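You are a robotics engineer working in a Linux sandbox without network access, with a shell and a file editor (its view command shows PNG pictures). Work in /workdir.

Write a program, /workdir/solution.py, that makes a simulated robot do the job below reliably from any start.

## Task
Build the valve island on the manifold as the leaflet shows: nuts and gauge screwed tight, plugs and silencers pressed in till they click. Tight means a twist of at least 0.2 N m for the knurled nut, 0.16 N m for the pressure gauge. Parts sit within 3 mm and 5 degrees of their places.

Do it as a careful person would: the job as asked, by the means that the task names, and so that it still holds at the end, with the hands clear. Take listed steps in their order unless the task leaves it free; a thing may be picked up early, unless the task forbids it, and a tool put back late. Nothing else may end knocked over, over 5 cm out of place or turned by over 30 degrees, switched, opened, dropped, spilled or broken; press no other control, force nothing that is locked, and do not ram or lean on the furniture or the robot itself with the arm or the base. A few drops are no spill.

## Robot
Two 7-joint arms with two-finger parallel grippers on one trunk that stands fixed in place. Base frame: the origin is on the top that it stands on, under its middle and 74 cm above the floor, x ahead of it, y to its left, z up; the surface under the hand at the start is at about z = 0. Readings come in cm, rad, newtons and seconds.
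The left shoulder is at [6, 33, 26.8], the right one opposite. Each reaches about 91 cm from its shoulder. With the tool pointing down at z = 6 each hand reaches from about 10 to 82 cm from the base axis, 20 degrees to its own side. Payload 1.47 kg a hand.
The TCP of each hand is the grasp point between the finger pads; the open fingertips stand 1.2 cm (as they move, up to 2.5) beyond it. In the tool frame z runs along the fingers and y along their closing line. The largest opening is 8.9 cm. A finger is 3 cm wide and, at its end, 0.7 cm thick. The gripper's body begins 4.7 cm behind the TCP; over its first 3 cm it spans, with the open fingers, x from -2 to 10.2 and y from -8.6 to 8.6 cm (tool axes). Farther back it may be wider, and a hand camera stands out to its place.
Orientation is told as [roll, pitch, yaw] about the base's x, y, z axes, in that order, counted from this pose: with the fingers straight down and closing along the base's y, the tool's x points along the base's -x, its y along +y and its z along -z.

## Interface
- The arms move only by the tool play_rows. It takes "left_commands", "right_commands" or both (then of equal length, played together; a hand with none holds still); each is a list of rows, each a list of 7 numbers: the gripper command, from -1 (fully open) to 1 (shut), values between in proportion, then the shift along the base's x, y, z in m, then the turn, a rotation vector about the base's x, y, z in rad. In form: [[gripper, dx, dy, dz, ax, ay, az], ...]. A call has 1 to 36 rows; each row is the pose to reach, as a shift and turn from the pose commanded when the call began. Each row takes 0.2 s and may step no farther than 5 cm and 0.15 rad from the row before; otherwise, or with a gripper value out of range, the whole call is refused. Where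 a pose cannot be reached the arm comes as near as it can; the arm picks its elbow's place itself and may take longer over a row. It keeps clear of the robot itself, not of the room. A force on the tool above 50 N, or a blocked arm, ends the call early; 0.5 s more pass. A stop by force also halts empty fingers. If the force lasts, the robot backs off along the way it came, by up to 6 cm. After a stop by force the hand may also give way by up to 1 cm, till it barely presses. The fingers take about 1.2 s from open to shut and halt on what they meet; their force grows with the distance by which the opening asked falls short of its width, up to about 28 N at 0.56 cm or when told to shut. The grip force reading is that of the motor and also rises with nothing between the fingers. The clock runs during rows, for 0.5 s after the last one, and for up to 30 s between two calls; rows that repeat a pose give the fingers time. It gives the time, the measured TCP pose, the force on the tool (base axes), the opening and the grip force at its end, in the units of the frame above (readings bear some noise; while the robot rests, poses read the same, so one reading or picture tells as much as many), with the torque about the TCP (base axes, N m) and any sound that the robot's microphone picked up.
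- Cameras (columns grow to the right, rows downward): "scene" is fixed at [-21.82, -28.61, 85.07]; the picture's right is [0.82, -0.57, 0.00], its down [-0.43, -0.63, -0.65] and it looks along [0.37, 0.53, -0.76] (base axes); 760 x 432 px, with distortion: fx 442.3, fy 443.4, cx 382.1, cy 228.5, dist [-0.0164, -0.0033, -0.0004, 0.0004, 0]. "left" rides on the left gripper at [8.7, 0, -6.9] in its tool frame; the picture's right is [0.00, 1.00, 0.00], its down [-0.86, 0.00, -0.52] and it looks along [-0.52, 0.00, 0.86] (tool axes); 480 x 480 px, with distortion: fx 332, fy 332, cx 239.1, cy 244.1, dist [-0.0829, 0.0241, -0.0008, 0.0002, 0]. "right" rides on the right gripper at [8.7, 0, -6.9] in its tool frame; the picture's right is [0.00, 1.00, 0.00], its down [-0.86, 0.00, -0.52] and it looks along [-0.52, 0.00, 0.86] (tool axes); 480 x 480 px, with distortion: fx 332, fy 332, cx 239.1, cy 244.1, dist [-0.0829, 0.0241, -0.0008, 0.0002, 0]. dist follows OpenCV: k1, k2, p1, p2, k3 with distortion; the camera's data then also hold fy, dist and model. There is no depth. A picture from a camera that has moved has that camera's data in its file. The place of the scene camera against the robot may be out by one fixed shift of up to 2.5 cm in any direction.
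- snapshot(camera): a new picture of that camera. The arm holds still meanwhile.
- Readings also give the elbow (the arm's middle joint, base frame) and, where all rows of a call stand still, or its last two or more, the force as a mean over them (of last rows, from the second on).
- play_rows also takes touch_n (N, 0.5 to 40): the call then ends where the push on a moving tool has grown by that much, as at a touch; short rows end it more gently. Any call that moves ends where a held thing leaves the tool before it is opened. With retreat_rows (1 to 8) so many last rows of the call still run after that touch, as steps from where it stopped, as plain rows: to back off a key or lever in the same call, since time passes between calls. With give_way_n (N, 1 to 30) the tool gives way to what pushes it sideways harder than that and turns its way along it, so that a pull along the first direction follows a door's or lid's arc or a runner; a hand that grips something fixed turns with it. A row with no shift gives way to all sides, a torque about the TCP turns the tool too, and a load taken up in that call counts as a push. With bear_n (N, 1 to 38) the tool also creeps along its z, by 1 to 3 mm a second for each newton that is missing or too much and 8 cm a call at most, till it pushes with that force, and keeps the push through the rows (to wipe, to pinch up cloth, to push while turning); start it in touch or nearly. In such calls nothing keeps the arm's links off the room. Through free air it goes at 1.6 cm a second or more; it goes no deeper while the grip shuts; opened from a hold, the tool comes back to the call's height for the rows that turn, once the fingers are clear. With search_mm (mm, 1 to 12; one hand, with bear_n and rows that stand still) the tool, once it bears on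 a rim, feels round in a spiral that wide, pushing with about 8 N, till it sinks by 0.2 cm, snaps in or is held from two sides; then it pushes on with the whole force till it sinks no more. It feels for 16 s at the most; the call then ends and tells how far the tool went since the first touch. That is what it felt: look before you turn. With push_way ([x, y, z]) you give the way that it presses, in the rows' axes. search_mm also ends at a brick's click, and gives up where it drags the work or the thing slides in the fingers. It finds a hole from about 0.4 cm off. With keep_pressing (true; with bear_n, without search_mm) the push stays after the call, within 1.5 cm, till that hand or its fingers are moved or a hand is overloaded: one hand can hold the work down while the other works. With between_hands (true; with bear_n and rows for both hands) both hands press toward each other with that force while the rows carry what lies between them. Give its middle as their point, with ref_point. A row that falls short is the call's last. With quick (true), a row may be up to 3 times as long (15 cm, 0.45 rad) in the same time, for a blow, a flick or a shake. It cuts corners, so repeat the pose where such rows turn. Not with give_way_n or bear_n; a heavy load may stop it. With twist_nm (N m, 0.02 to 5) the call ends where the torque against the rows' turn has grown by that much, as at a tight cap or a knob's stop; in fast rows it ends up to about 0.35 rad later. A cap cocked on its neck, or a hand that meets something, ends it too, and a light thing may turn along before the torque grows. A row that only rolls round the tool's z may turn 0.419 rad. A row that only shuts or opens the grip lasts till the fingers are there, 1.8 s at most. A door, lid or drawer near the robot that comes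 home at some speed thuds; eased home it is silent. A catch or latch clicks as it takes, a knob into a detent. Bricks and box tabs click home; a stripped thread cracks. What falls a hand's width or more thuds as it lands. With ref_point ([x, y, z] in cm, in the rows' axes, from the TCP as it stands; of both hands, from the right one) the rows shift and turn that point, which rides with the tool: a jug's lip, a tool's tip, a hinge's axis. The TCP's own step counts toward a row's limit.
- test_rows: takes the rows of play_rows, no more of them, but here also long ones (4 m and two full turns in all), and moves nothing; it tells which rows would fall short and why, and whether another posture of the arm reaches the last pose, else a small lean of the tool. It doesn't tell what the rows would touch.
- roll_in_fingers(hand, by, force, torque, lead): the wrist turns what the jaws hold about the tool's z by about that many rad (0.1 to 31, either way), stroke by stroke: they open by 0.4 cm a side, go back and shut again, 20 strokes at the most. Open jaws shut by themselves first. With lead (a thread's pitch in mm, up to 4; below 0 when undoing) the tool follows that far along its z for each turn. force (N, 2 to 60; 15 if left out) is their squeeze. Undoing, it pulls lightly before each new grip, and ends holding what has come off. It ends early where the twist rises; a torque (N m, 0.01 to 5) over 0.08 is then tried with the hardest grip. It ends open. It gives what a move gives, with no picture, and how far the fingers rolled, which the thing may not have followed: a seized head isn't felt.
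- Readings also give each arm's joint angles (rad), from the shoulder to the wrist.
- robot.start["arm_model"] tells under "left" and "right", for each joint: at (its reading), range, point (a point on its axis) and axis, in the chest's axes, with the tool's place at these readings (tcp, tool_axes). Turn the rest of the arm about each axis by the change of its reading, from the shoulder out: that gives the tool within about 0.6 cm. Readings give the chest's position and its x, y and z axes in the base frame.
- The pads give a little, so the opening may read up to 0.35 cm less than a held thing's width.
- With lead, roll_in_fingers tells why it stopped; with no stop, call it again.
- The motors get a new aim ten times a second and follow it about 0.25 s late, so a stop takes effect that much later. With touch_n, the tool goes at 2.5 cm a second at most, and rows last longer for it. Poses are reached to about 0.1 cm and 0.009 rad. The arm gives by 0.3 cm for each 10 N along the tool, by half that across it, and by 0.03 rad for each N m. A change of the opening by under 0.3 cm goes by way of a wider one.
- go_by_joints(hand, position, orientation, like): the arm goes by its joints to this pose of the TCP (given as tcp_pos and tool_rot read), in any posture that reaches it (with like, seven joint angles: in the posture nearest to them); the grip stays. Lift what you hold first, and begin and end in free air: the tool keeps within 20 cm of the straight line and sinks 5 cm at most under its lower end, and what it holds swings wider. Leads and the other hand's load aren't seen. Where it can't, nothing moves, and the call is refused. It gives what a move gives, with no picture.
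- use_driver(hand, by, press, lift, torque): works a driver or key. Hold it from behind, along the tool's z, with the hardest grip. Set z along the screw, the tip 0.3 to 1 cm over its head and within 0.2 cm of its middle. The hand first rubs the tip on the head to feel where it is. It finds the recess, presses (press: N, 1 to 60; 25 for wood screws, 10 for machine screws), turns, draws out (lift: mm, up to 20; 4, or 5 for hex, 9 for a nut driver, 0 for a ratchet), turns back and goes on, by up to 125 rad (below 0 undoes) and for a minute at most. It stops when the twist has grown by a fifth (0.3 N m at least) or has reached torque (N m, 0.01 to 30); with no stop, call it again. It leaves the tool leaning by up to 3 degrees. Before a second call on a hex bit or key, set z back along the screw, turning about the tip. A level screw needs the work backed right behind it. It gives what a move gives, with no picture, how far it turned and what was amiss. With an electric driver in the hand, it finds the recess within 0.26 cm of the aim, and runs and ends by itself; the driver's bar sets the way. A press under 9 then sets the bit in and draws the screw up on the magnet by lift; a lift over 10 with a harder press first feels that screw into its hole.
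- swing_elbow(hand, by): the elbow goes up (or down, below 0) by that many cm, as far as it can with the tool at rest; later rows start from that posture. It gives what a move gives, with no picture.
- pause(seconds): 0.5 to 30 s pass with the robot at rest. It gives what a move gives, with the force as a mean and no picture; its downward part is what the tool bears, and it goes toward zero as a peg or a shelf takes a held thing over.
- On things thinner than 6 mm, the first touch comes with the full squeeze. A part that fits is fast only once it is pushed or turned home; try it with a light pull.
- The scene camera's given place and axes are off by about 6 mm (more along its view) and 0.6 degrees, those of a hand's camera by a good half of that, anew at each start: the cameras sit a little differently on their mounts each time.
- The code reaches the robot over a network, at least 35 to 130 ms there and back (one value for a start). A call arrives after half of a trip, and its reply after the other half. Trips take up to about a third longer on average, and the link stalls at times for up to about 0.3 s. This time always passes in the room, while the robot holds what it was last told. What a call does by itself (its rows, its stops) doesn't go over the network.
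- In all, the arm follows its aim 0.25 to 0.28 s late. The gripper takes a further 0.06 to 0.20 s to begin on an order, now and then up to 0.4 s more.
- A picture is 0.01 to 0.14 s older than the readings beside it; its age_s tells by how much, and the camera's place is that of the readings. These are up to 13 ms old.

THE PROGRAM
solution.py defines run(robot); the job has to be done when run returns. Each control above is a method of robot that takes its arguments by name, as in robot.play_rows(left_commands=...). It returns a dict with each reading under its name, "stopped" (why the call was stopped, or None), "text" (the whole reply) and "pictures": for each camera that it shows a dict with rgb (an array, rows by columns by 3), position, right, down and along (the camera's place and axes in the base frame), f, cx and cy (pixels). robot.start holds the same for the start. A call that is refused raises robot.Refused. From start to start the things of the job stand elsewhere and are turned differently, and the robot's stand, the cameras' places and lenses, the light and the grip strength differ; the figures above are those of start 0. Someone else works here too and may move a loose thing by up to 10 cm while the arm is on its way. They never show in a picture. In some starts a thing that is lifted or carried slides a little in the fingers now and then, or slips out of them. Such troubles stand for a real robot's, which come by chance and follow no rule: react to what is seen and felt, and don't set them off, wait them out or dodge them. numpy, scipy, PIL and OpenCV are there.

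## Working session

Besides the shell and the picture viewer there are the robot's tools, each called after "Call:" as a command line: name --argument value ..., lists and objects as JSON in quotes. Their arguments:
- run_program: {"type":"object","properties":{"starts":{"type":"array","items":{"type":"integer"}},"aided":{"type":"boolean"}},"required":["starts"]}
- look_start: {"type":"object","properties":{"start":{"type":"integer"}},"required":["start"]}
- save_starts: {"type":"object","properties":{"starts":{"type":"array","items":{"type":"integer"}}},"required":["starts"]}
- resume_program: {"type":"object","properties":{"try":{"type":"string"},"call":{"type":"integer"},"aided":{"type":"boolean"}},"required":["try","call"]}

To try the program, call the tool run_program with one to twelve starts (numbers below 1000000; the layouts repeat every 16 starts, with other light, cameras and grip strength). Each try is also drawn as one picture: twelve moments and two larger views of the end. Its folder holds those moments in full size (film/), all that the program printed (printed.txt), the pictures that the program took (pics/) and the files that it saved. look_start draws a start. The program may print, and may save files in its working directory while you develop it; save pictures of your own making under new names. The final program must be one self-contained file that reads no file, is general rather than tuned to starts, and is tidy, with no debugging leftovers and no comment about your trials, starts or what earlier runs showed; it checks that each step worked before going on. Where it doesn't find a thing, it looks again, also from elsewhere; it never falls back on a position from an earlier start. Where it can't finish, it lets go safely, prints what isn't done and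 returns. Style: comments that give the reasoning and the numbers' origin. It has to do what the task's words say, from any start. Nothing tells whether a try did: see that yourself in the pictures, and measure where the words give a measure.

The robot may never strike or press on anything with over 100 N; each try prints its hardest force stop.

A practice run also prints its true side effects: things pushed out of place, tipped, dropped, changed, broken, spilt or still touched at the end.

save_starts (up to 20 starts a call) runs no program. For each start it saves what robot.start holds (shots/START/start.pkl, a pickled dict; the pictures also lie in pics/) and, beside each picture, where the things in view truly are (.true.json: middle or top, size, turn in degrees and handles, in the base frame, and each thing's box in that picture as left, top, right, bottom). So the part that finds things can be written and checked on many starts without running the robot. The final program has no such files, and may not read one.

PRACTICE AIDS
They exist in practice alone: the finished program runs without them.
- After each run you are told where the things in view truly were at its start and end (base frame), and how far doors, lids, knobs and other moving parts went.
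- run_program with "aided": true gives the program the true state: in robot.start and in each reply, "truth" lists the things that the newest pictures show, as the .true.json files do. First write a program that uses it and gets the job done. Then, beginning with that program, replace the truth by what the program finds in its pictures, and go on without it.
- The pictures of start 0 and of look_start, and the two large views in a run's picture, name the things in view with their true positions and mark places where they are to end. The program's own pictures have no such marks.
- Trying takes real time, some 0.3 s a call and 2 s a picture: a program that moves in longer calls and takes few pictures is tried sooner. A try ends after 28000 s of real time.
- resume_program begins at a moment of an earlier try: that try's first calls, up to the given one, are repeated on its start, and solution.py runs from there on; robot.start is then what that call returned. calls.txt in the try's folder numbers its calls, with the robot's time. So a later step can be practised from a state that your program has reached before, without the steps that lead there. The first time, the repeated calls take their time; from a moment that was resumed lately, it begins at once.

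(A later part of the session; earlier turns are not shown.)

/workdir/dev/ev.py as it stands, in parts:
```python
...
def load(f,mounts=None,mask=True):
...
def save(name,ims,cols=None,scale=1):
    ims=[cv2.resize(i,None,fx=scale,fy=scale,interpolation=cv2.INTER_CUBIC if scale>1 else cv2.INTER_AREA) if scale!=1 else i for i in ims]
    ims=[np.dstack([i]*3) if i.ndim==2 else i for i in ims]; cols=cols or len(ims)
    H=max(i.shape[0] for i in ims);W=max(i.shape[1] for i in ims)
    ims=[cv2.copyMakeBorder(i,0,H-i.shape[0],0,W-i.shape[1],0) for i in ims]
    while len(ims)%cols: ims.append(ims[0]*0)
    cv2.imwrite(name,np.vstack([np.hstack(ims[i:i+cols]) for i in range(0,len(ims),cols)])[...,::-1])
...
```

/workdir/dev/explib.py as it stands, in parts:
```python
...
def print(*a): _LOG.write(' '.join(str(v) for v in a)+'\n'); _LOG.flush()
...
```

Call:
run_program --starts '[148,149,150,151,152,153,154,155,156,158]' --aided false

```text
start 148: the program ran to its end; ended at 1656 s after 895 calls; force stops 0; side effects: none; picture: runs/033_start148/film.png
truly, at the start (base frame, cm): blue lift valve middle [46.9, 29.2, 1.8], turned -170.0 degrees; black coil middle [36.4, -3.0, 1.4], turned -148.0 degrees; gold stroke valve middle [12.4, -6.5, 1.8], turned 120.0 degrees; black coil middle [24.7, 5.1, 1.4], turned -84.0 degrees; gold stroke valve middle [14.4, 7.0, 1.8], turned 87.0 degrees; black coil middle [55.0, 10.8, 1.4], turned 140.0 degrees; blue lift valve middle [2.0, 11.9, 1.8], turned 94.0 degrees; black coil middle [32.4, 28.7, 1.4], turned -133.0 degrees; knurled nut middle [24.3, -47.5, 2.8], turned -100.0 degrees; grey plug middle [13.4, -45.4, 1.6], turned 25.0 degrees; knurled nut middle [28.7, -50.2, 2.8], turned -100.0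 degrees; grey plug middle [14.3, -50.8, 1.6], turned -117.0 degrees; knurled nut middle [24.3, -60.2, 2.8], turned -70.0 degrees; knurled nut middle [23.5, -54.7, 2.8], turned -76.0 degrees; grey plug middle [31.2, -41.5, 1.6], turned 83.0 degrees; white silencer middle [41.4, -23.5, 2.3], turned 116.0 degrees
truly, at the end (base frame, cm): blue lift valve middle [25.8, -12.6, 4.6], turned -90.0 degrees; black coil middle [26.2, -18.2, 7.2], turned -90.0 degrees; gold stroke valve middle [25.7, -23.8, 4.6], turned -90.0 degrees; black coil middle [26.2, -12.6, 7.2], turned -90.0 degrees; gold stroke valve middle [25.8, -18.2, 4.6], turned -90.0 degrees; black coil middle [26.2, -23.8, 7.2], turned -90.0 degrees; blue lift valve middle [25.8, -29.4, 4.6], turned -90.0 degrees; black coil middle [26.2, -29.4, 7.2], turned -90.0 degrees; knurled nut middle [28.4, -29.4, 9.4], turned -65.0 degrees; grey plug middle [23.3, -29.4, 9.4], turned -90.0 degrees; knurled nut middle [28.4, -18.2, 9.4], turned -55.0 degrees; grey plug middle [23.3, -12.6, 9.4], turned -90.0 degrees; knurled nut middle [28.4, -12.6, 9.4], turned 5.0 degrees; grey plug middle [23.2, -18.2, 9.4], turned -90.0 degrees; knurled nut middle [28.4, -23.8, 9.4], turned -33.0 degrees; grey plug middle [23.2, -23.8, 9.4], turned -90.0 degrees
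The valve island is built.

start 149: the program ran to its end; ended at 1379 s after 713 calls; force stops 0; side effects: none; picture: runs/033_start149/film.png
truly, at the start (base frame, cm): blue lift valve middle [40.2, 52.2, 1.8], turned -54.0 degrees; black coil middle [41.3, 40.9, 1.4], turned -14.0 degrees; gold stroke valve middle [11.4, 54.3, 1.8], turned -127.0 degrees; black coil middle [42.6, 26.0, 1.4], turned 62.0 degrees; gold stroke valve middle [62.6, 46.9, 1.8], turned -180.0 degrees; black coil middle [50.4, 64.1, 1.4], turned -58.0 degrees; blue lift valve middle [28.3, 70.1, 1.8], turned 153.0 degrees; black coil middle [19.3, 42.8, 1.4], turned 176.0 degrees; knurled nut middle [37.7, -2.2, 2.8], turned -91.0 degrees; grey plug middle [17.8, 30.2, 1.6], turned 49.0 degrees; knurled nut middle [36.6, -6.7, 2.8], turned -94.0 degrees; grey plug middle [28.4, -24.6, 1.6], turned -103.0 degrees; knurled nut middle [31.9, -6.2, 2.8], turned -109.0 degrees; grey plug middle [46.9, -20.4, 1.6], turned -119.0 degrees; knurled nut middle [35.6, -15.8, 2.8], turned -97.0 degrees; grey plug middle [22.5, -16.6, 1.1], turned -112.0 degrees
truly, at the end (base frame, cm): blue lift valve middle [30.8, 32.4, 4.6], turned -90.0 degrees; black coil middle [31.2, 32.4, 7.2], turned -90.0 degrees; gold stroke valve middle [30.8, 26.8, 4.6], turned -90.0 degrees; black coil middle [31.2, 26.8, 7.2], turned -90.0 degrees; gold stroke valve middle [30.8, 21.2, 4.6], turned -90.0 degrees; black coil middle [31.2, 21.2, 7.2], turned -90.0 degrees; blue lift valve middle [30.8, 15.6, 4.6], turned -90.0 degrees; black coil middle [31.2, 15.6, 7.2], turned -90.0 degrees; knurled nut middle [33.4, 32.4, 9.4], turned -69.0 degrees; grey plug middle [28.3, 32.4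, 9.4], turned -90.0 degrees; knurled nut middle [33.4, 26.8, 9.4], turned -65.0 degrees; grey plug middle [28.3, 21.2, 9.4], turned -90.0 degrees; knurled nut middle [33.4, 21.2, 9.4], turned -85.0 degrees; grey plug middle [28.3, 26.8, 9.4], turned -90.0 degrees; knurled nut middle [33.4, 15.6, 9.4], turned -91.0 degrees; grey plug middle [28.3, 15.5, 9.4], turned -89.0 degrees
The valve island is built.

start 150: the program ran to its end; ended at 2163 s after 1138 calls; force stops 0; side effects: none; picture: runs/033_start150/film.png
truly, at the start (base frame, cm): blue lift valve middle [34.3, 36.5, 1.8], turned 76.0 degrees; black coil middle [31.5, 13.2, 1.4], turned 1.0 degrees; gold stroke valve middle [15.1, -4.1, 1.8], turned 14.0 degrees; black coil middle [41.6, 2.6, 1.4], turned 174.0 degrees; gold stroke valve middle [6.5, 18.2, 1.8], turned -173.0 degrees; black coil middle [18.1, 14.3, 1.4], turned 48.0 degrees; blue lift valve middle [8.9, 6.8, 1.8], turned -170.0 degrees; black coil middle [56.1, 4.3, 1.4], turned -112.0 degrees; knurled nut middle [24.2, -37.1, 2.8], turned -93.0 degrees; grey plug middle [12.6, -14.4, 1.6], turned -96.0 degrees; knurled nut middle [33.8, -42.8, 2.8], turned -81.0 degrees; grey plug middle [33.3, -27.3, 1.6], turned -86.0 degrees; knurled nut middle [30.4, -48.2, 2.8], turned -99.0 degrees; grey plug middle [42.2, -49.2, 1.6], turned 65.0 degrees; knurled nut middle [27.8, -42.6, 2.8], turned -93.0 degrees; grey plug middle [42.2, -41.6, 1.1], turned 106.0 degrees
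truly, at the end (base frame, cm): blue lift valve middle [25.8, -2.6, 4.6], turned -90.0 degrees; black coil middle [26.2, -13.8, 7.2], turned -90.0 degrees; gold stroke valve middle [25.8, -13.8, 4.6], turned -90.0 degrees; black coil middle [26.2, -8.2, 7.2], turned -90.0 degrees; gold stroke valve middle [25.8, -8.2, 4.6], turned -90.0 degrees; black coil middle [26.2, -2.6, 7.2], turned -90.0 degrees; blue lift valve middle [25.8, -19.4, 4.6], turned -90.0 degrees; black coil middle [26.2, -19.4, 7.2], turned -89.0 degrees; knurled nut middle [28.4, -13.8, 9.4], turned -118.0 degrees; grey plug middle [23.3, -2.6, 9.4], turned -90.0 degrees; knurled nut middle [28.4, -2.6, 9.4], turned -46.0 degrees; grey plug middle [23.2, -13.8, 9.4], turned -90.0 degrees; knurled nut middle [28.4, -8.2, 9.4], turned -82.0 degrees; grey plug middle [23.3, -8.1, 9.5], turned -91.0 degrees; knurled nut middle [28.4, -19.4, 9.4], turned 69.0 degrees; grey plug middle [23.3, -19.5, 9.4], turned -89.0 degrees
Stopped, gave up on the gauge: no loose gauge is to be seen. Not done: gauge.

start 151: the program ran to its end; ended at 1588 s after 797 calls; force stops 0; side effects: none; picture: runs/033_start151/film.png
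truly, at the start (base frame, cm): blue lift valve middle [41.5, -7.0, 1.8], turned -66.0 degrees; black coil middle [39.1, 3.7, 1.4], turned -85.0 degrees; gold stroke valve middle [27.2, 21.2, 1.8], turned 27.0 degrees; black coil middle [21.0, 37.0, 1.4], turned -55.0 degrees; gold stroke valve middle [8.6, 7.9, 1.8], turned 122.0 degrees; black coil middle [42.0, 14.2, 1.4], turned 16.0 degrees; blue lift valve middle [11.6, 16.9, 1.8], turned -55.0 degrees; black coil middle [40.4, 27.7, 1.4], turned -1.0 degrees; knurled nut middle [24.2, -35.7, 2.8], turned -87.0 degrees; grey plug middle [42.5, -50.4, 1.6], turned -84.0 degrees; knurled nut middle [24.2, -46.8, 2.8], turned -91.0 degrees; grey plug middle [32.8, -58.7, 1.8], turned 171.0 degrees; knurled nut middle [29.5, -43.7, 2.8], turned -116.0 degrees; knurled nut middle [35.8, -49.1, 2.8], turned -58.0 degrees; grey plug middle [33.9, -27.5, 1.6], turned -63.0 degrees; white silencer middle [31.3, -32.1, 2.3], turned -150.0 degrees
truly, at the end (base frame, cm): blue lift valve middle [25.8, -2.6, 4.6], turned -90.0 degrees; black coil middle [26.2, -8.2, 7.2], turned -91.0 degrees; gold stroke valve middle [25.8, -13.8, 4.6], turned -90.0 degrees; black coil middle [26.2, -19.4, 7.2], turned -90.0 degrees; gold stroke valve middle [25.8, -8.2, 4.6], turned -90.0 degrees; black coil middle [26.2, -2.6, 7.2], turned -90.0 degrees; blue lift valve middle [25.7, -19.4, 4.6], turned -90.0 degrees; black coil middle [26.2, -13.8, 7.2], turned -90.0 degrees; knurled nut middle [28.4, -19.4, 9.4], turned -111.0 degrees; grey plug middle [23.2, -2.5, 9.4], turned -90.0 degrees; knurled nut middle [28.4, -2.6, 9.4], turned -69.0 degrees; grey plug middle [23.2, -19.5, 9.4], turned -90.0 degrees; knurled nut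 middle [28.4, -13.8, 9.4], turned -44.0 degrees; grey plug middle [23.3, -13.8, 9.4], turned -90.0 degrees; knurled nut middle [28.4, -8.2, 9.4], turned 0.0 degrees; grey plug middle [23.2, -8.2, 9.4], turned -90.0 degrees
The valve island is built.

start 152: the program ran to its end; ended at 1387 s after 716 calls; force stops 0; side effects: none; picture: runs/033_start152/film.png
truly, at the start (base frame, cm): blue lift valve middle [43.7, 30.1, 1.8], turned -35.0 degrees; gold stroke valve middle [38.3, -12.6, 1.8], turned -146.0 degrees; black coil middle [32.3, 12.2, 1.4], turned 85.0 degrees; gold stroke valve middle [35.8, 37.4, 1.8], turned -13.0 degrees; black coil middle [14.7, 7.3, 1.4], turned 31.0 degrees; blue lift valve middle [36.6, 1.9, 1.8], turned -15.0 degrees; black coil middle [11.7, 24.3, 1.4], turned -59.0 degrees; knurled nut middle [31.8, -42.0, 2.8], turned -94.0 degrees; grey plug middle [33.1, -28.2, 1.6], turned -98.0 degrees; knurled nut middle [33.6, -47.5, 2.8], turned -105.0 degrees; grey plug middle [45.8, -58.3, 1.6], turned 99.0 degrees; knurled nut middle [26.1, -47.7, 2.8], turned -102.0 degrees; grey plug middle [15.7, -44.1, 1.6], turned 139.0 degrees; knurled nut middle [26.5, -52.6, 2.8], turned -112.0 degrees; grey plug middle [18.2, -60.7, 1.6], turned -126.0 degrees; white silencer middle [40.1, -55.4, 2.3], turned -128.0 degrees
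truly, at the end (base frame, cm): blue lift valve middle [25.8, -24.4, 4.6], turned -90.0 degrees; black coil middle [26.2, -24.4, 7.2], turned -90.0 degrees; gold stroke valve middle [25.8, -13.2, 4.6], turned -90.0 degrees; black coil middle [26.2, -13.2, 7.2], turned -90.0 degrees; gold stroke valve middle [25.8, -18.8, 4.6], turned -90.0 degrees; black coil middle [26.2, -18.8, 7.2], turned -91.0 degrees; blue lift valve middle [25.8, -7.6, 4.6], turned -90.0 degrees; black coil middle [26.2, -7.6, 7.2], turned -90.0 degrees; knurled nut middle [28.4, -7.6, 9.4], turned -41.0 degrees; grey plug middle [23.2, -7.6, 9.4], turned -90.0 degrees; knurled nut middle [28.4, -13.2, 9.4], turned -86.0 degrees; grey plug middle [23.2, -18.7, 9.4], turned -90.0 degrees; knurled nut middle [28.4, -24.4, 9.4], turned -23.0 degrees; grey plug middle [23.2, -24.4, 9.4], turned -91.0 degrees; knurled nut middle [28.4, -18.8, 9.4], turned -119.0 degrees; grey plug middle [23.2, -13.2, 9.4], turned -90.0 degrees
The valve island is built.

start 153: the program ran to its end; ended at 1837 s after 910 calls; force stops 0; side effects: none; picture: runs/033_start153/film.png
truly, at the start (base frame, cm): blue lift valve middle [36.4, -1.2, 1.8], turned 120.0 degrees; black coil middle [5.5, 18.3, 1.4], turned 130.0 degrees; gold stroke valve middle [45.7, 14.0, 1.8], turned -58.0 degrees; black coil middle [23.1, 14.9, 1.4], turned -21.0 degrees; gold stroke valve middle [23.6, 44.7, 1.8], turned 49.0 degrees; black coil middle [37.2, 35.1, 1.4], turned -89.0 degrees; blue lift valve middle [33.3, 13.5, 1.8], turned 67.0 degrees; black coil middle [34.8, 24.0, 1.4], turned -139.0 degrees; knurled nut middle [20.1, -36.3, 2.8], turned -96.0 degrees; grey plug middle [11.1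, -52.9, 1.6], turned -168.0 degrees; knurled nut middle [28.3, -38.9, 2.8], turned -74.0 degrees; grey plug middle [30.6, -23.7, 1.6], turned -141.0 degrees; knurled nut middle [19.8, -45.8, 2.8], turned -64.0 degrees; grey plug middle [10.3, -46.7, 1.6], turned 36.0 degrees; knurled nut middle [28.1, -46.5, 2.8], turned -71.0 degrees; grey plug middle [39.5, -52.6, 1.6], turned -43.0 degrees
truly, at the end (base frame, cm): blue lift valve middle [20.8, -2.6, 4.6], turned -90.0 degrees; black coil middle [21.2, -19.4, 7.2], turned -90.0 degrees; gold stroke valve middle [20.8, -8.2, 4.6], turned -90.0 degrees; black coil middle [21.2, -2.6, 7.2], turned -90.0 degrees; gold stroke valve middle [20.8, -13.8, 4.6], turned -90.0 degrees; black coil middle [21.2, -13.8, 7.2], turned -89.0 degrees; blue lift valve middle [20.8, -19.4, 4.6], turned -90.0 degrees; black coil middle [21.2, -8.2, 7.2], turned -90.0 degrees; knurled nut middle [23.4, -13.8, 9.4], turned 79.0 degrees; grey plug middle [18.3, -2.6, 9.4], turned -90.0 degrees; knurled nut middle [23.4, -8.2, 9.4], turned -39.0 degrees; grey plug middle [18.2, -8.2, 9.4], turned -90.0 degrees; knurled nut middle [23.4, -19.4, 9.4], turned -41.0 degrees; grey plug middle [18.3, -19.3, 9.4], turned -90.0 degrees; knurled nut middle [23.4, -2.6, 9.4], turned -8.0 degrees; grey plug middle [18.2, -13.9, 9.4], turned -89.0 degrees
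The valve island is built.

start 154: the program ran to its end; ended at 1540 s after 785 calls; force stops 0; side effects: none; picture: runs/033_start154/film.png
truly, at the start (base frame, cm): blue lift valve middle [20.0, 32.1, 1.8], turned 85.0 degrees; black coil middle [6.7, 9.2, 1.4], turned 101.0 degrees; gold stroke valve middle [44.3, 55.3, 1.8], turned 67.0 degrees; black coil middle [24.8, 60.5, 1.4], turned 2.0 degrees; black coil middle [39.6, 42.8, 1.4], turned 76.0 degrees; blue lift valve middle [10.5, 24.5, 1.8], turned -77.0 degrees; black coil middle [30.8, 36.2, 1.4], turned 173.0 degrees; knurled nut middle [29.6, -22.1, 2.8], turned -88.0 degrees; grey plug middle [9.0, -19.4, 1.8], turned 94.0 degrees; knurled nut middle [21.0, -22.3, 2.8], turned -87.0 degrees; grey plug middle [9.0, -8.7, 1.6], turned 93.0 degrees; knurled nut middle [21.5, -30.5, 2.8], turned -54.0 degrees; grey plug middle [40.1, -29.5, 1.6], turned 135.0 degrees; knurled nut middle [26.1, -35.5, 2.8], turned -79.0 degrees; grey plug middle [30.5, -45.9, 1.6], turned 36.0 degrees; white silencer middle [33.3, -10.0, 2.3], turned 33.0 degrees
truly, at the end (base frame, cm): blue lift valve middle [20.8, -4.4, 4.6], turned -90.0 degrees; black coil middle [21.2, 12.4, 7.2], turned -90.0 degrees; gold stroke valve middle [20.7, 6.8, 4.6], turned -90.0 degrees; black coil middle [21.2, -4.4, 7.2], turned -90.0 degrees; gold stroke valve middle [20.7, 1.2, 4.6], turned -89.0 degrees; black coil middle [21.2, 6.8, 7.2], turned -90.0 degrees; blue lift valve middle [20.8, 12.4, 4.6], turned -90.0 degrees; black coil middle [21.2, 1.2, 7.2], turned -90.0 degrees; knurled nut middle [23.4, 1.2, 9.4], turned -111.0 degrees; grey plug middle [18.2, -4.4, 9.4], turned -89.0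 degrees; knurled nut middle [23.4, 12.4, 9.4], turned -64.0 degrees; grey plug middle [18.2, 6.8, 9.4], turned -90.0 degrees; knurled nut middle [23.4, 6.8, 9.4], turned -46.0 degrees; grey plug middle [18.3, 1.2, 9.4], turned -89.0 degrees; knurled nut middle [23.4, -4.4, 9.4], turned -143.0 degrees; grey plug middle [18.3, 12.4, 9.4], turned -90.0 degrees
The valve island is built.

start 155: the program ran to its end; ended at 1927 s after 966 calls; force stops 0; side effects: none; picture: runs/033_start155/film.png
truly, at the start (base frame, cm): blue lift valve middle [36.3, 17.7, 1.8], turned -169.0 degrees; black coil middle [27.5, 11.5, 1.4], turned 68.0 degrees; gold stroke valve middle [38.7, -5.1, 1.8], turned -127.0 degrees; black coil middle [40.2, -15.6, 1.4], turned 79.0 degrees; gold stroke valve middle [13.9, 23.1, 1.8], turned -139.0 degrees; black coil middle [49.8, 21.7, 1.4], turned 64.0 degrees; blue lift valve middle [34.4, 30.1, 1.8], turned -124.0 degrees; black coil middle [15.8, 13.3, 1.4], turned 30.0 degrees; knurled nut middle [35.8, -44.4, 2.8], turned -93.0 degrees; grey plug middle [14.0, -17.6, 1.6], turned -12.0 degrees; knurled nut middle [29.0, -46.8, 2.8], turned -69.0 degrees; grey plug middle [43.0, -50.0, 1.6], turned 84.0 degrees; knurled nut middle [32.4, -52.5, 2.8], turned -81.0 degrees; grey plug middle [45.9, -57.2, 1.6], turned 121.0 degrees; knurled nut middle [24.4, -57.1, 2.8], turned -105.0 degrees; grey plug middle [16.9, -49.7, 1.6], turned -21.0 degrees
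truly, at the end (base frame, cm): blue lift valve middle [25.8, -7.6, 4.6], turned -90.0 degrees; black coil middle [26.2, -24.4, 7.2], turned -90.0 degrees; gold stroke valve middle [25.8, -13.2, 4.6], turned -90.0 degrees; black coil middle [26.2, -13.2, 7.2], turned -90.0 degrees; gold stroke valve middle [25.8, -18.8, 4.6], turned -90.0 degrees; black coil middle [26.2, -18.8, 7.2], turned -90.0 degrees; blue lift valve middle [25.8, -24.4, 4.6], turned -90.0 degrees; black coil middle [26.2, -7.6, 7.2], turned -90.0 degrees; knurled nut middle [28.4, -18.8, 9.4], turned -43.0 degrees; grey plug middle [23.3, -24.4, 9.4], turned -90.0 degrees; knurled nut middle [28.4, -24.4, 9.4], turned -67.0 degrees; grey plug middle [23.3, -7.6, 9.4], turned -90.0 degrees; knurled nut middle [28.4, -13.2, 9.4], turned -42.0 degrees; grey plug middle [23.2, -13.2, 9.4], turned -90.0 degrees; knurled nut middle [28.4, -7.6, 9.4], turned -23.0 degrees; grey plug middle [23.3, -18.9, 9.4], turned -90.0 degrees
The valve island is built.

start 156: the program ran to its end; ended at 1775 s after 1117 calls; force stops 0; side effects: none; picture: runs/033_start156/film.png
truly, at the start (base frame, cm): blue lift valve middle [12.8, 2.0, 1.8], turned 77.0 degrees; black coil middle [33.7, 10.4, 1.4], turned 56.0 degrees; gold stroke valve middle [25.0, 18.6, 1.8], turned 7.0 degrees; gold stroke valve middle [40.7, 6.9, 1.8], turned 2.0 degrees; black coil middle [23.7, 36.6, 1.4], turned -79.0 degrees; blue lift valve middle [41.4, 27.0, 1.8], turned 9.0 degrees; black coil middle [46.1, 35.8, 1.4], turned -80.0 degrees; knurled nut middle [36.0, -39.2, 2.8], turned -91.0 degrees; grey plug middle [37.7, -58.1, 1.6], turned -133.0 degrees; knurled nut middle [27.2, -41.1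, 2.8], turned -102.0 degrees; grey plug middle [21.1, -60.9, 1.6], turned 89.0 degrees; knurled nut middle [27.2, -46.5, 2.8], turned -69.0 degrees; grey plug middle [42.1, -50.9, 1.1], turned 128.0 degrees; knurled nut middle [33.6, -51.7, 2.8], turned -109.0 degrees; grey plug middle [34.3, -26.5, 1.6], turned -24.0 degrees; white silencer middle [38.8, -11.7, 2.3], turned 103.0 degrees
truly, at the end (base frame, cm): blue lift valve middle [25.8, -2.6, 4.6], turned -90.0 degrees; black coil middle [26.2, -8.2, 7.2], turned -90.0 degrees; gold stroke valve middle [25.8, -8.2, 4.6], turned -90.0 degrees; black coil middle [38.0, 18.0, 1.4], turned -45.0 degrees; gold stroke valve middle [25.8, -13.8, 4.6], turned -90.0 degrees; black coil middle [26.2, -13.8, 7.2], turned -90.0 degrees; blue lift valve middle [25.9, -18.4, 4.6], turned -112.0 degrees; black coil middle [26.2, -2.6, 7.2], turned -89.0 degrees; knurled nut middle [36.0, -39.2, 2.8], turned -91.0 degrees; grey plug middle [37.7, -58.1, 1.6], turned -133.0 degrees; knurled nut middle [27.2, -41.1, 2.8], turned -102.0 degrees; grey plug middle [21.1, -60.9, 1.6], turned 89.0 degrees; knurled nut middle [27.2, -46.5, 2.8], turned -69.0 degrees; grey plug middle [42.1, -50.9, 1.1], turned 128.0 degrees; knurled nut middle [33.6, -51.7, 2.8], turned -109.0 degrees; grey plug middle [34.3, -26.5, 1.6], turned -24.0 degrees
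Stopped, gave up on the coil of station 4: the top of the coil of station 4 was 0.5 cm off its height. Not done: coil of station 4, nut of station 1, nut of station 2, nut of station 3, nut of station 4, plug of station 1, plug of station 2, plug of station 3, plug of station 4, far silencer, near silencer, gauge.

start 158: the program ran to its end; ended at 1464 s after 727 calls; force stops 0; side effects: none; picture: runs/033_start158/film.png
truly, at the start (base frame, cm): blue lift valve middle [20.3, 29.5, 1.8], turned 89.0 degrees; black coil middle [46.3, 34.4, 1.4], turned -31.0 degrees; gold stroke valve middle [18.0, 66.6, 1.8], turned 178.0 degrees; black coil middle [47.1, 58.0, 1.4], turned -86.0 degrees; gold stroke valve middle [31.4, 63.1, 1.8], turned -98.0 degrees; black coil middle [6.5, 46.7, 1.4], turned -159.0 degrees; blue lift valve middle [31.9, 52.6, 1.8], turned 107.0 degrees; black coil middle [43.7, 72.4, 1.4], turned -103.0 degrees; knurled nut middle [28.0, -6.3, 2.8], turned -85.0 degrees; grey plug middle [21.1, 23.7, 1.6], turned 146.0 degrees; knurled nut middle [39.3, -8.7, 2.8], turned -97.0 degrees; grey plug middle [21.8, 9.6, 1.6], turned -140.0 degrees; knurled nut middle [38.8, -13.4, 2.8], turned -83.0 degrees; grey plug middle [45.2, 4.7, 1.1], turned 109.0 degrees; knurled nut middle [32.5, -12.2, 2.8], turned -111.0 degrees; grey plug middle [48.9, -5.7, 1.6], turned 27.0 degrees
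truly, at the end (base frame, cm): blue lift valve middle [30.8, 32.4, 4.6], turned -90.0 degrees; black coil middle [31.2, 32.4, 7.2], turned -90.0 degrees; gold stroke valve middle [30.8, 21.2, 4.6], turned -90.0 degrees; black coil middle [31.2, 21.2, 7.2], turned -90.0 degrees; gold stroke valve middle [30.8, 26.8, 4.6], turned -90.0 degrees; black coil middle [31.2, 15.6, 7.2], turned -90.0 degrees; blue lift valve middle [30.8, 15.6, 4.6], turned -90.0 degrees; black coil middle [31.2, 26.8, 7.2], turned -90.0 degrees; knurled nut middle [33.4, 21.2, 9.4], turned -66.0 degrees; grey plug middle [28.3, 21.2, 9.4], turned -91.0 degrees; knurled nut middle [33.4, 32.4, 9.4], turned -77.0 degrees; grey plug middle [28.3, 32.4, 9.4], turned -90.0 degrees; knurled nut middle [33.4, 15.6, 9.4], turned -88.0 degrees; grey plug middle [28.3, 15.6, 9.4], turned -91.0 degrees; knurled nut middle [33.4, 26.8, 9.4], turned -88.0 degrees; grey plug middle [28.3, 26.8, 9.4], turned -90.0 degrees
The valve island is built.
```

```bash
cd /workdir; python - <<'E'
from PIL import Image, ImageDraw
import glob,os,json
import numpy as np
def num(f): return int(os.path.basename(f).split('_')[0])
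def sheet(files,out,n=6,s=260):
    W=Image.new('RGB',(n*s,((len(files)+n-1)//n)*s))
    for i,f in enumerate(files):
        W.paste(Image.open(f).convert('RGB').resize((s,s)),((i%n)*s,(i//n)*s)); ImageDraw.Draw(W).text(((i%n)*s+4,(i//n)*s+4),os.path.basename(f),fill=(255,0,0))
    W.save(out)
p=sorted(glob.glob('runs/033_start150/pics/*.png'),key=num)
print(len(p),[num(f) for f in p[-70:]])
sheet(p[-60:-24],'/tmp/a150.png',9,175)
sheet(p[-24:],'/tmp/b150.png',8,195)
p=sorted(glob.glob('runs/033_start156/pics/*.png'),key=num)
print(len(p),[num(f) for f in p[:90]])
near=[f for f in p if np.linalg.norm(np.array(json.load(open(f[:-3]+'json'))['position'][:2])-(26,-19.4))<14 and json.load(open(f[:-3]+'json'))['position'][2]<33]
sheet(near[:24],'/tmp/a156.png',6,260)
E
```

```text
228 [1042, 1044, 1047, 1049, 1051, 1053, 1055, 1058, 1060, 1063, 1067, 1069, 1071, 1074, 1076, 1078, 1080, 1082, 1085, 1088, 1090, 1092, 1094, 1096, 1098, 1100, 1103, 1105, 1107, 1109, 1112, 1114, 1116, 1119, 1122, 1125, 1127, 1130, 1132, 1134, 1136, 1138, 1141, 1143, 1145, 1147, 1150, 1153, 1155, 1158, 1162, 1164, 1166, 1169, 1171, 1173, 1175, 1178, 1181, 1183, 1185, 1188, 1190, 1192, 1194, 1196, 1199, 1201, 1203, 1205]
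106 [0, 0, 0, 7, 11, 13, 17, 21, 23, 26, 29, 32, 35, 37, 39, 45, 48, 51, 55, 59, 65, 70, 83, 86, 92, 97, 110, 113, 119, 124, 136, 141, 150, 154, 175, 181, 185, 197, 203, 211, 215, 227, 231, 237, 241, 250, 253, 258, 262, 308, 319, 324, 328, 370, 381, 388, 392, 431, 441, 450, 454, 493, 504, 509, 513, 555, 565, 573, 577, 619, 629, 634, 638, 677, 688, 693, 697, 738, 748, 757, 761, 799, 809, 814, 818, 862, 872, 878, 882, 923]
```

View /tmp/a150.png

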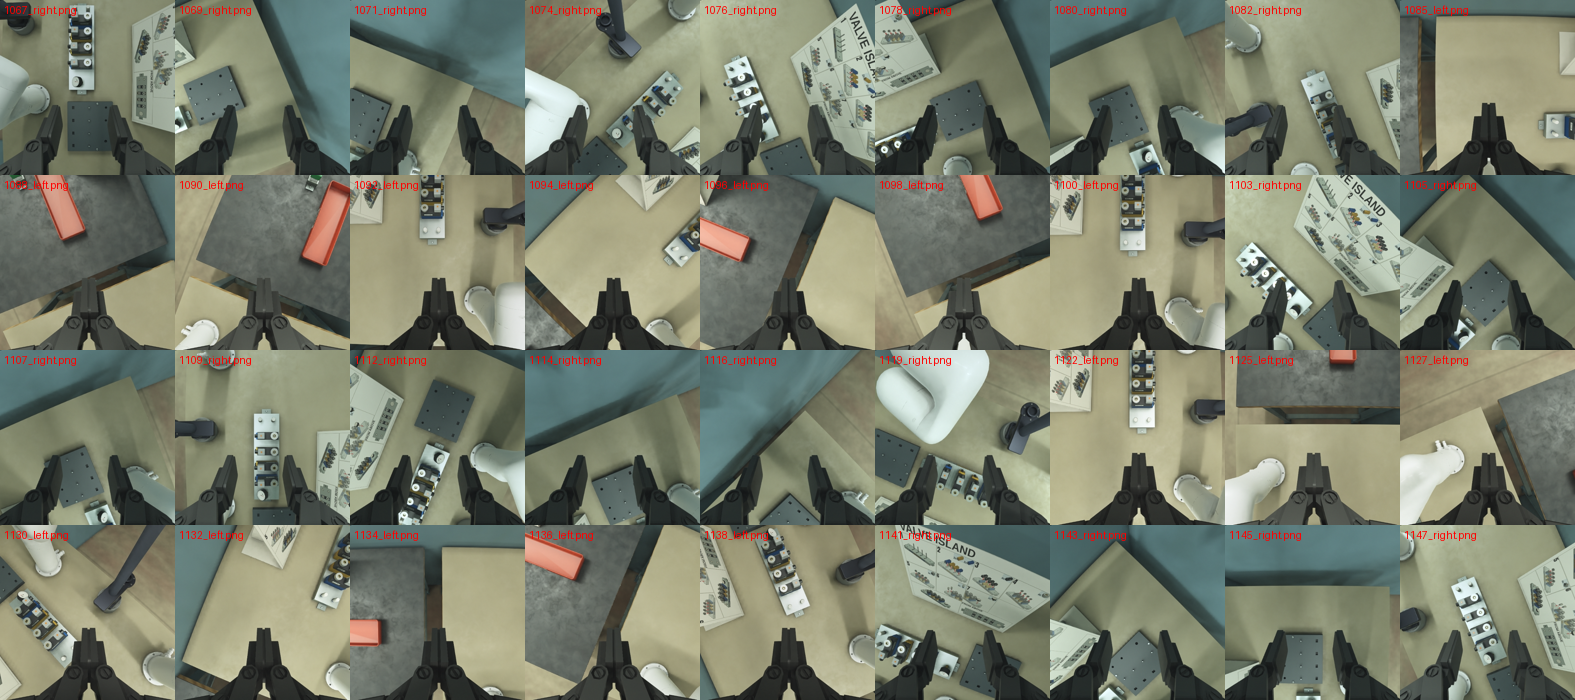

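View /tmp/b150.png

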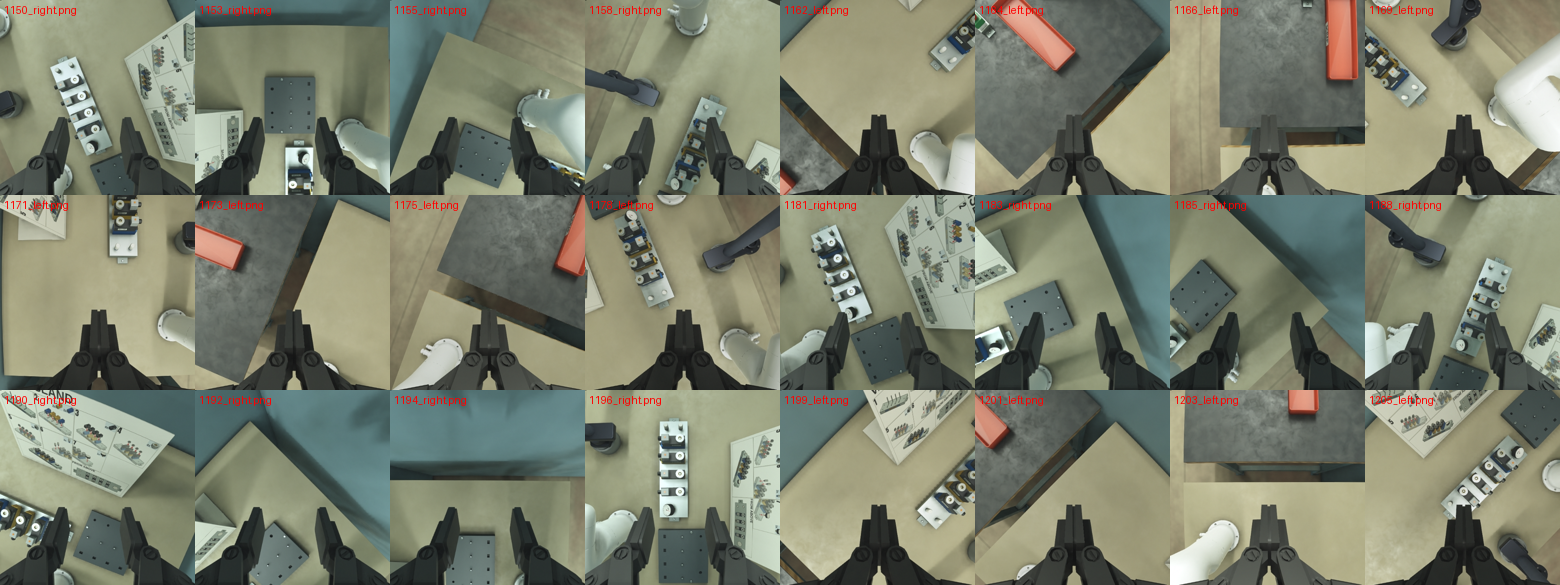

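View /tmp/a156.png

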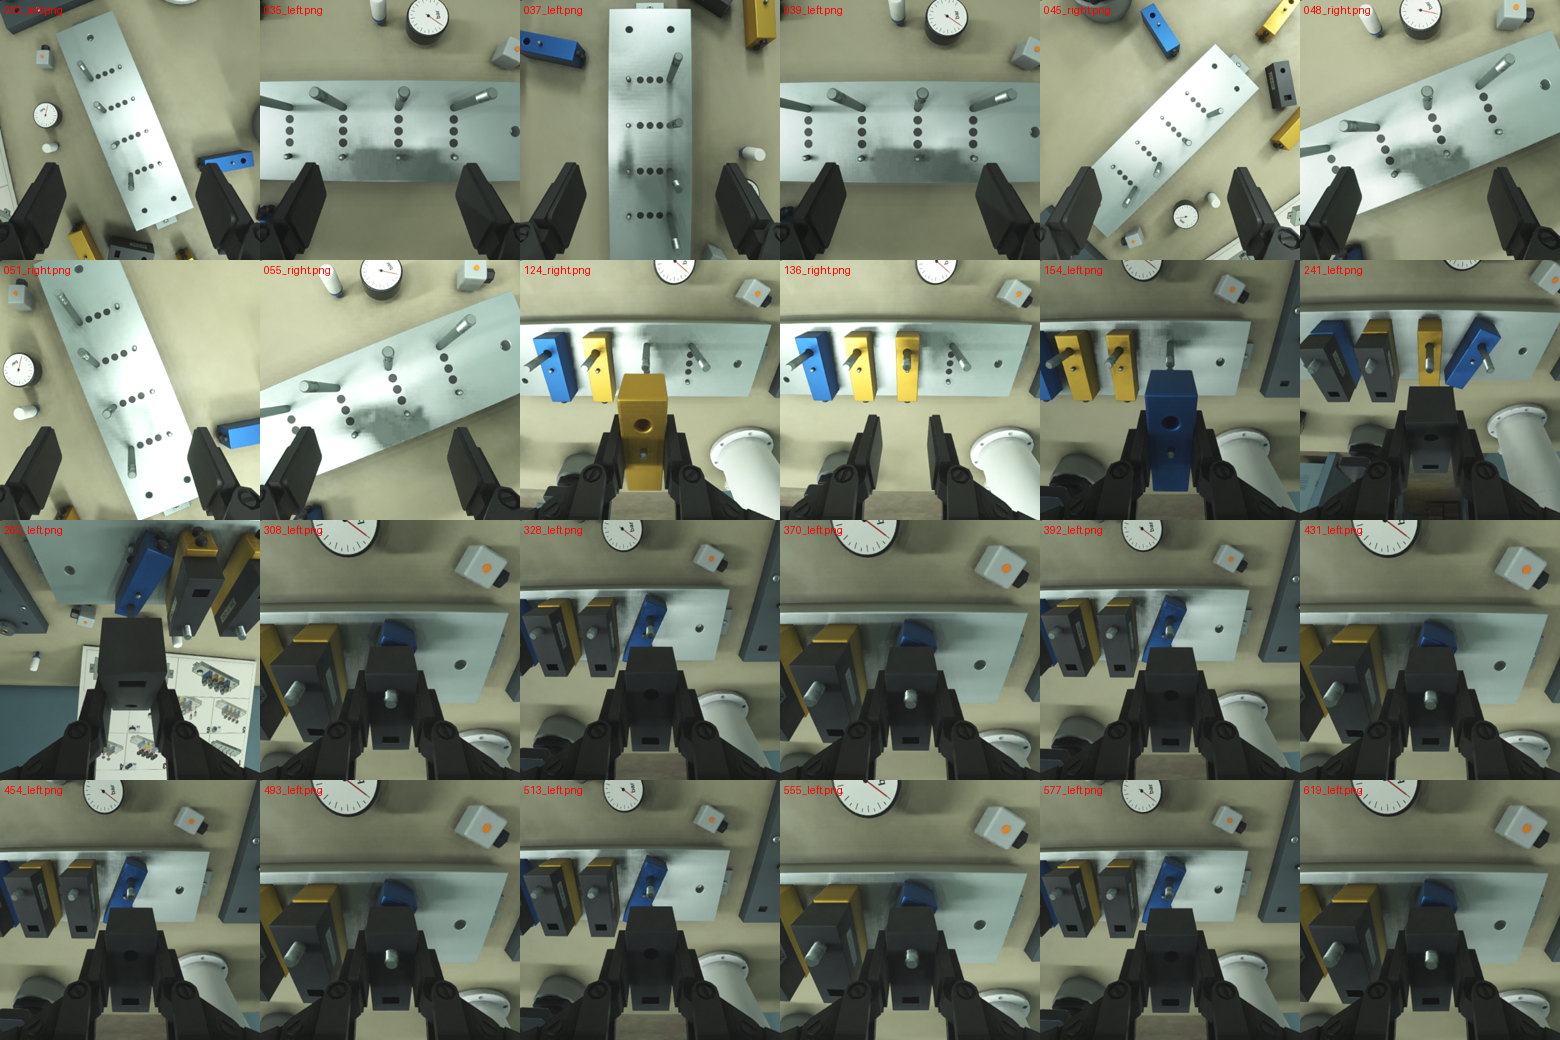

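```bash
cd /workdir && cmp solution.py runs/033_start148/solution.py && echo "solution.py = file that was run" && python - <<'E'
from PIL import Image, ImageDraw
import glob,os,json
import numpy as np
def num(f): return int(os.path.basename(f).split('_')[0])
def pics(s): return sorted(glob.glob(f'runs/033_start{s}/pics/*.png'),key=num)
def pos(f): return np.array(json.load(open(f[:-3]+'json'))['position'])
files=[(s,pics(s)[-1]) for s in (148,149,151,152,153,154,155,158)]
near=[f for f in pics(150) if np.linalg.norm(pos(f)[:2]-(26,-26))<16 and pos(f)[2]<34]
files+=[(150,f) for f in near[-7:]]
files+=[(156,f) for f in pics(156) if num(f) in (175,211,241)]
n,s=6,260
W=Image.new('RGB',(n*s,3*s))
for i,(k,f) in enumerate(files):
    W.paste(Image.open(f).convert('RGB').resize((s,s)),((i%n)*s,(i//n)*s)); ImageDraw.Draw(W).text(((i%n)*s+4,(i//n)*s+4),f'{k} '+os.path.basename(f),fill=(255,0,0))
W.save('/tmp/last.png')
E
```

```text
solution.py = file that was run
```

View /tmp/last.png

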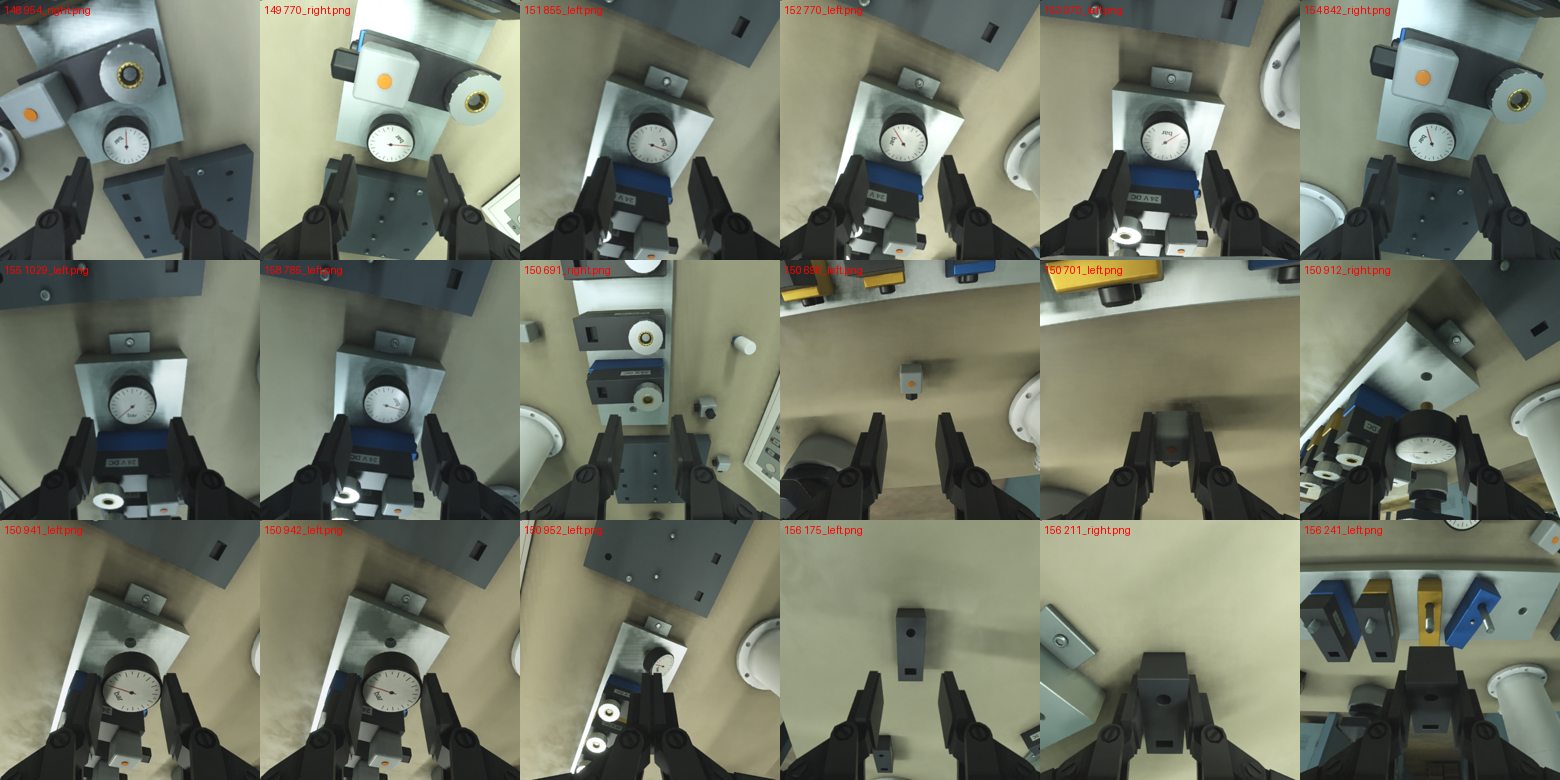

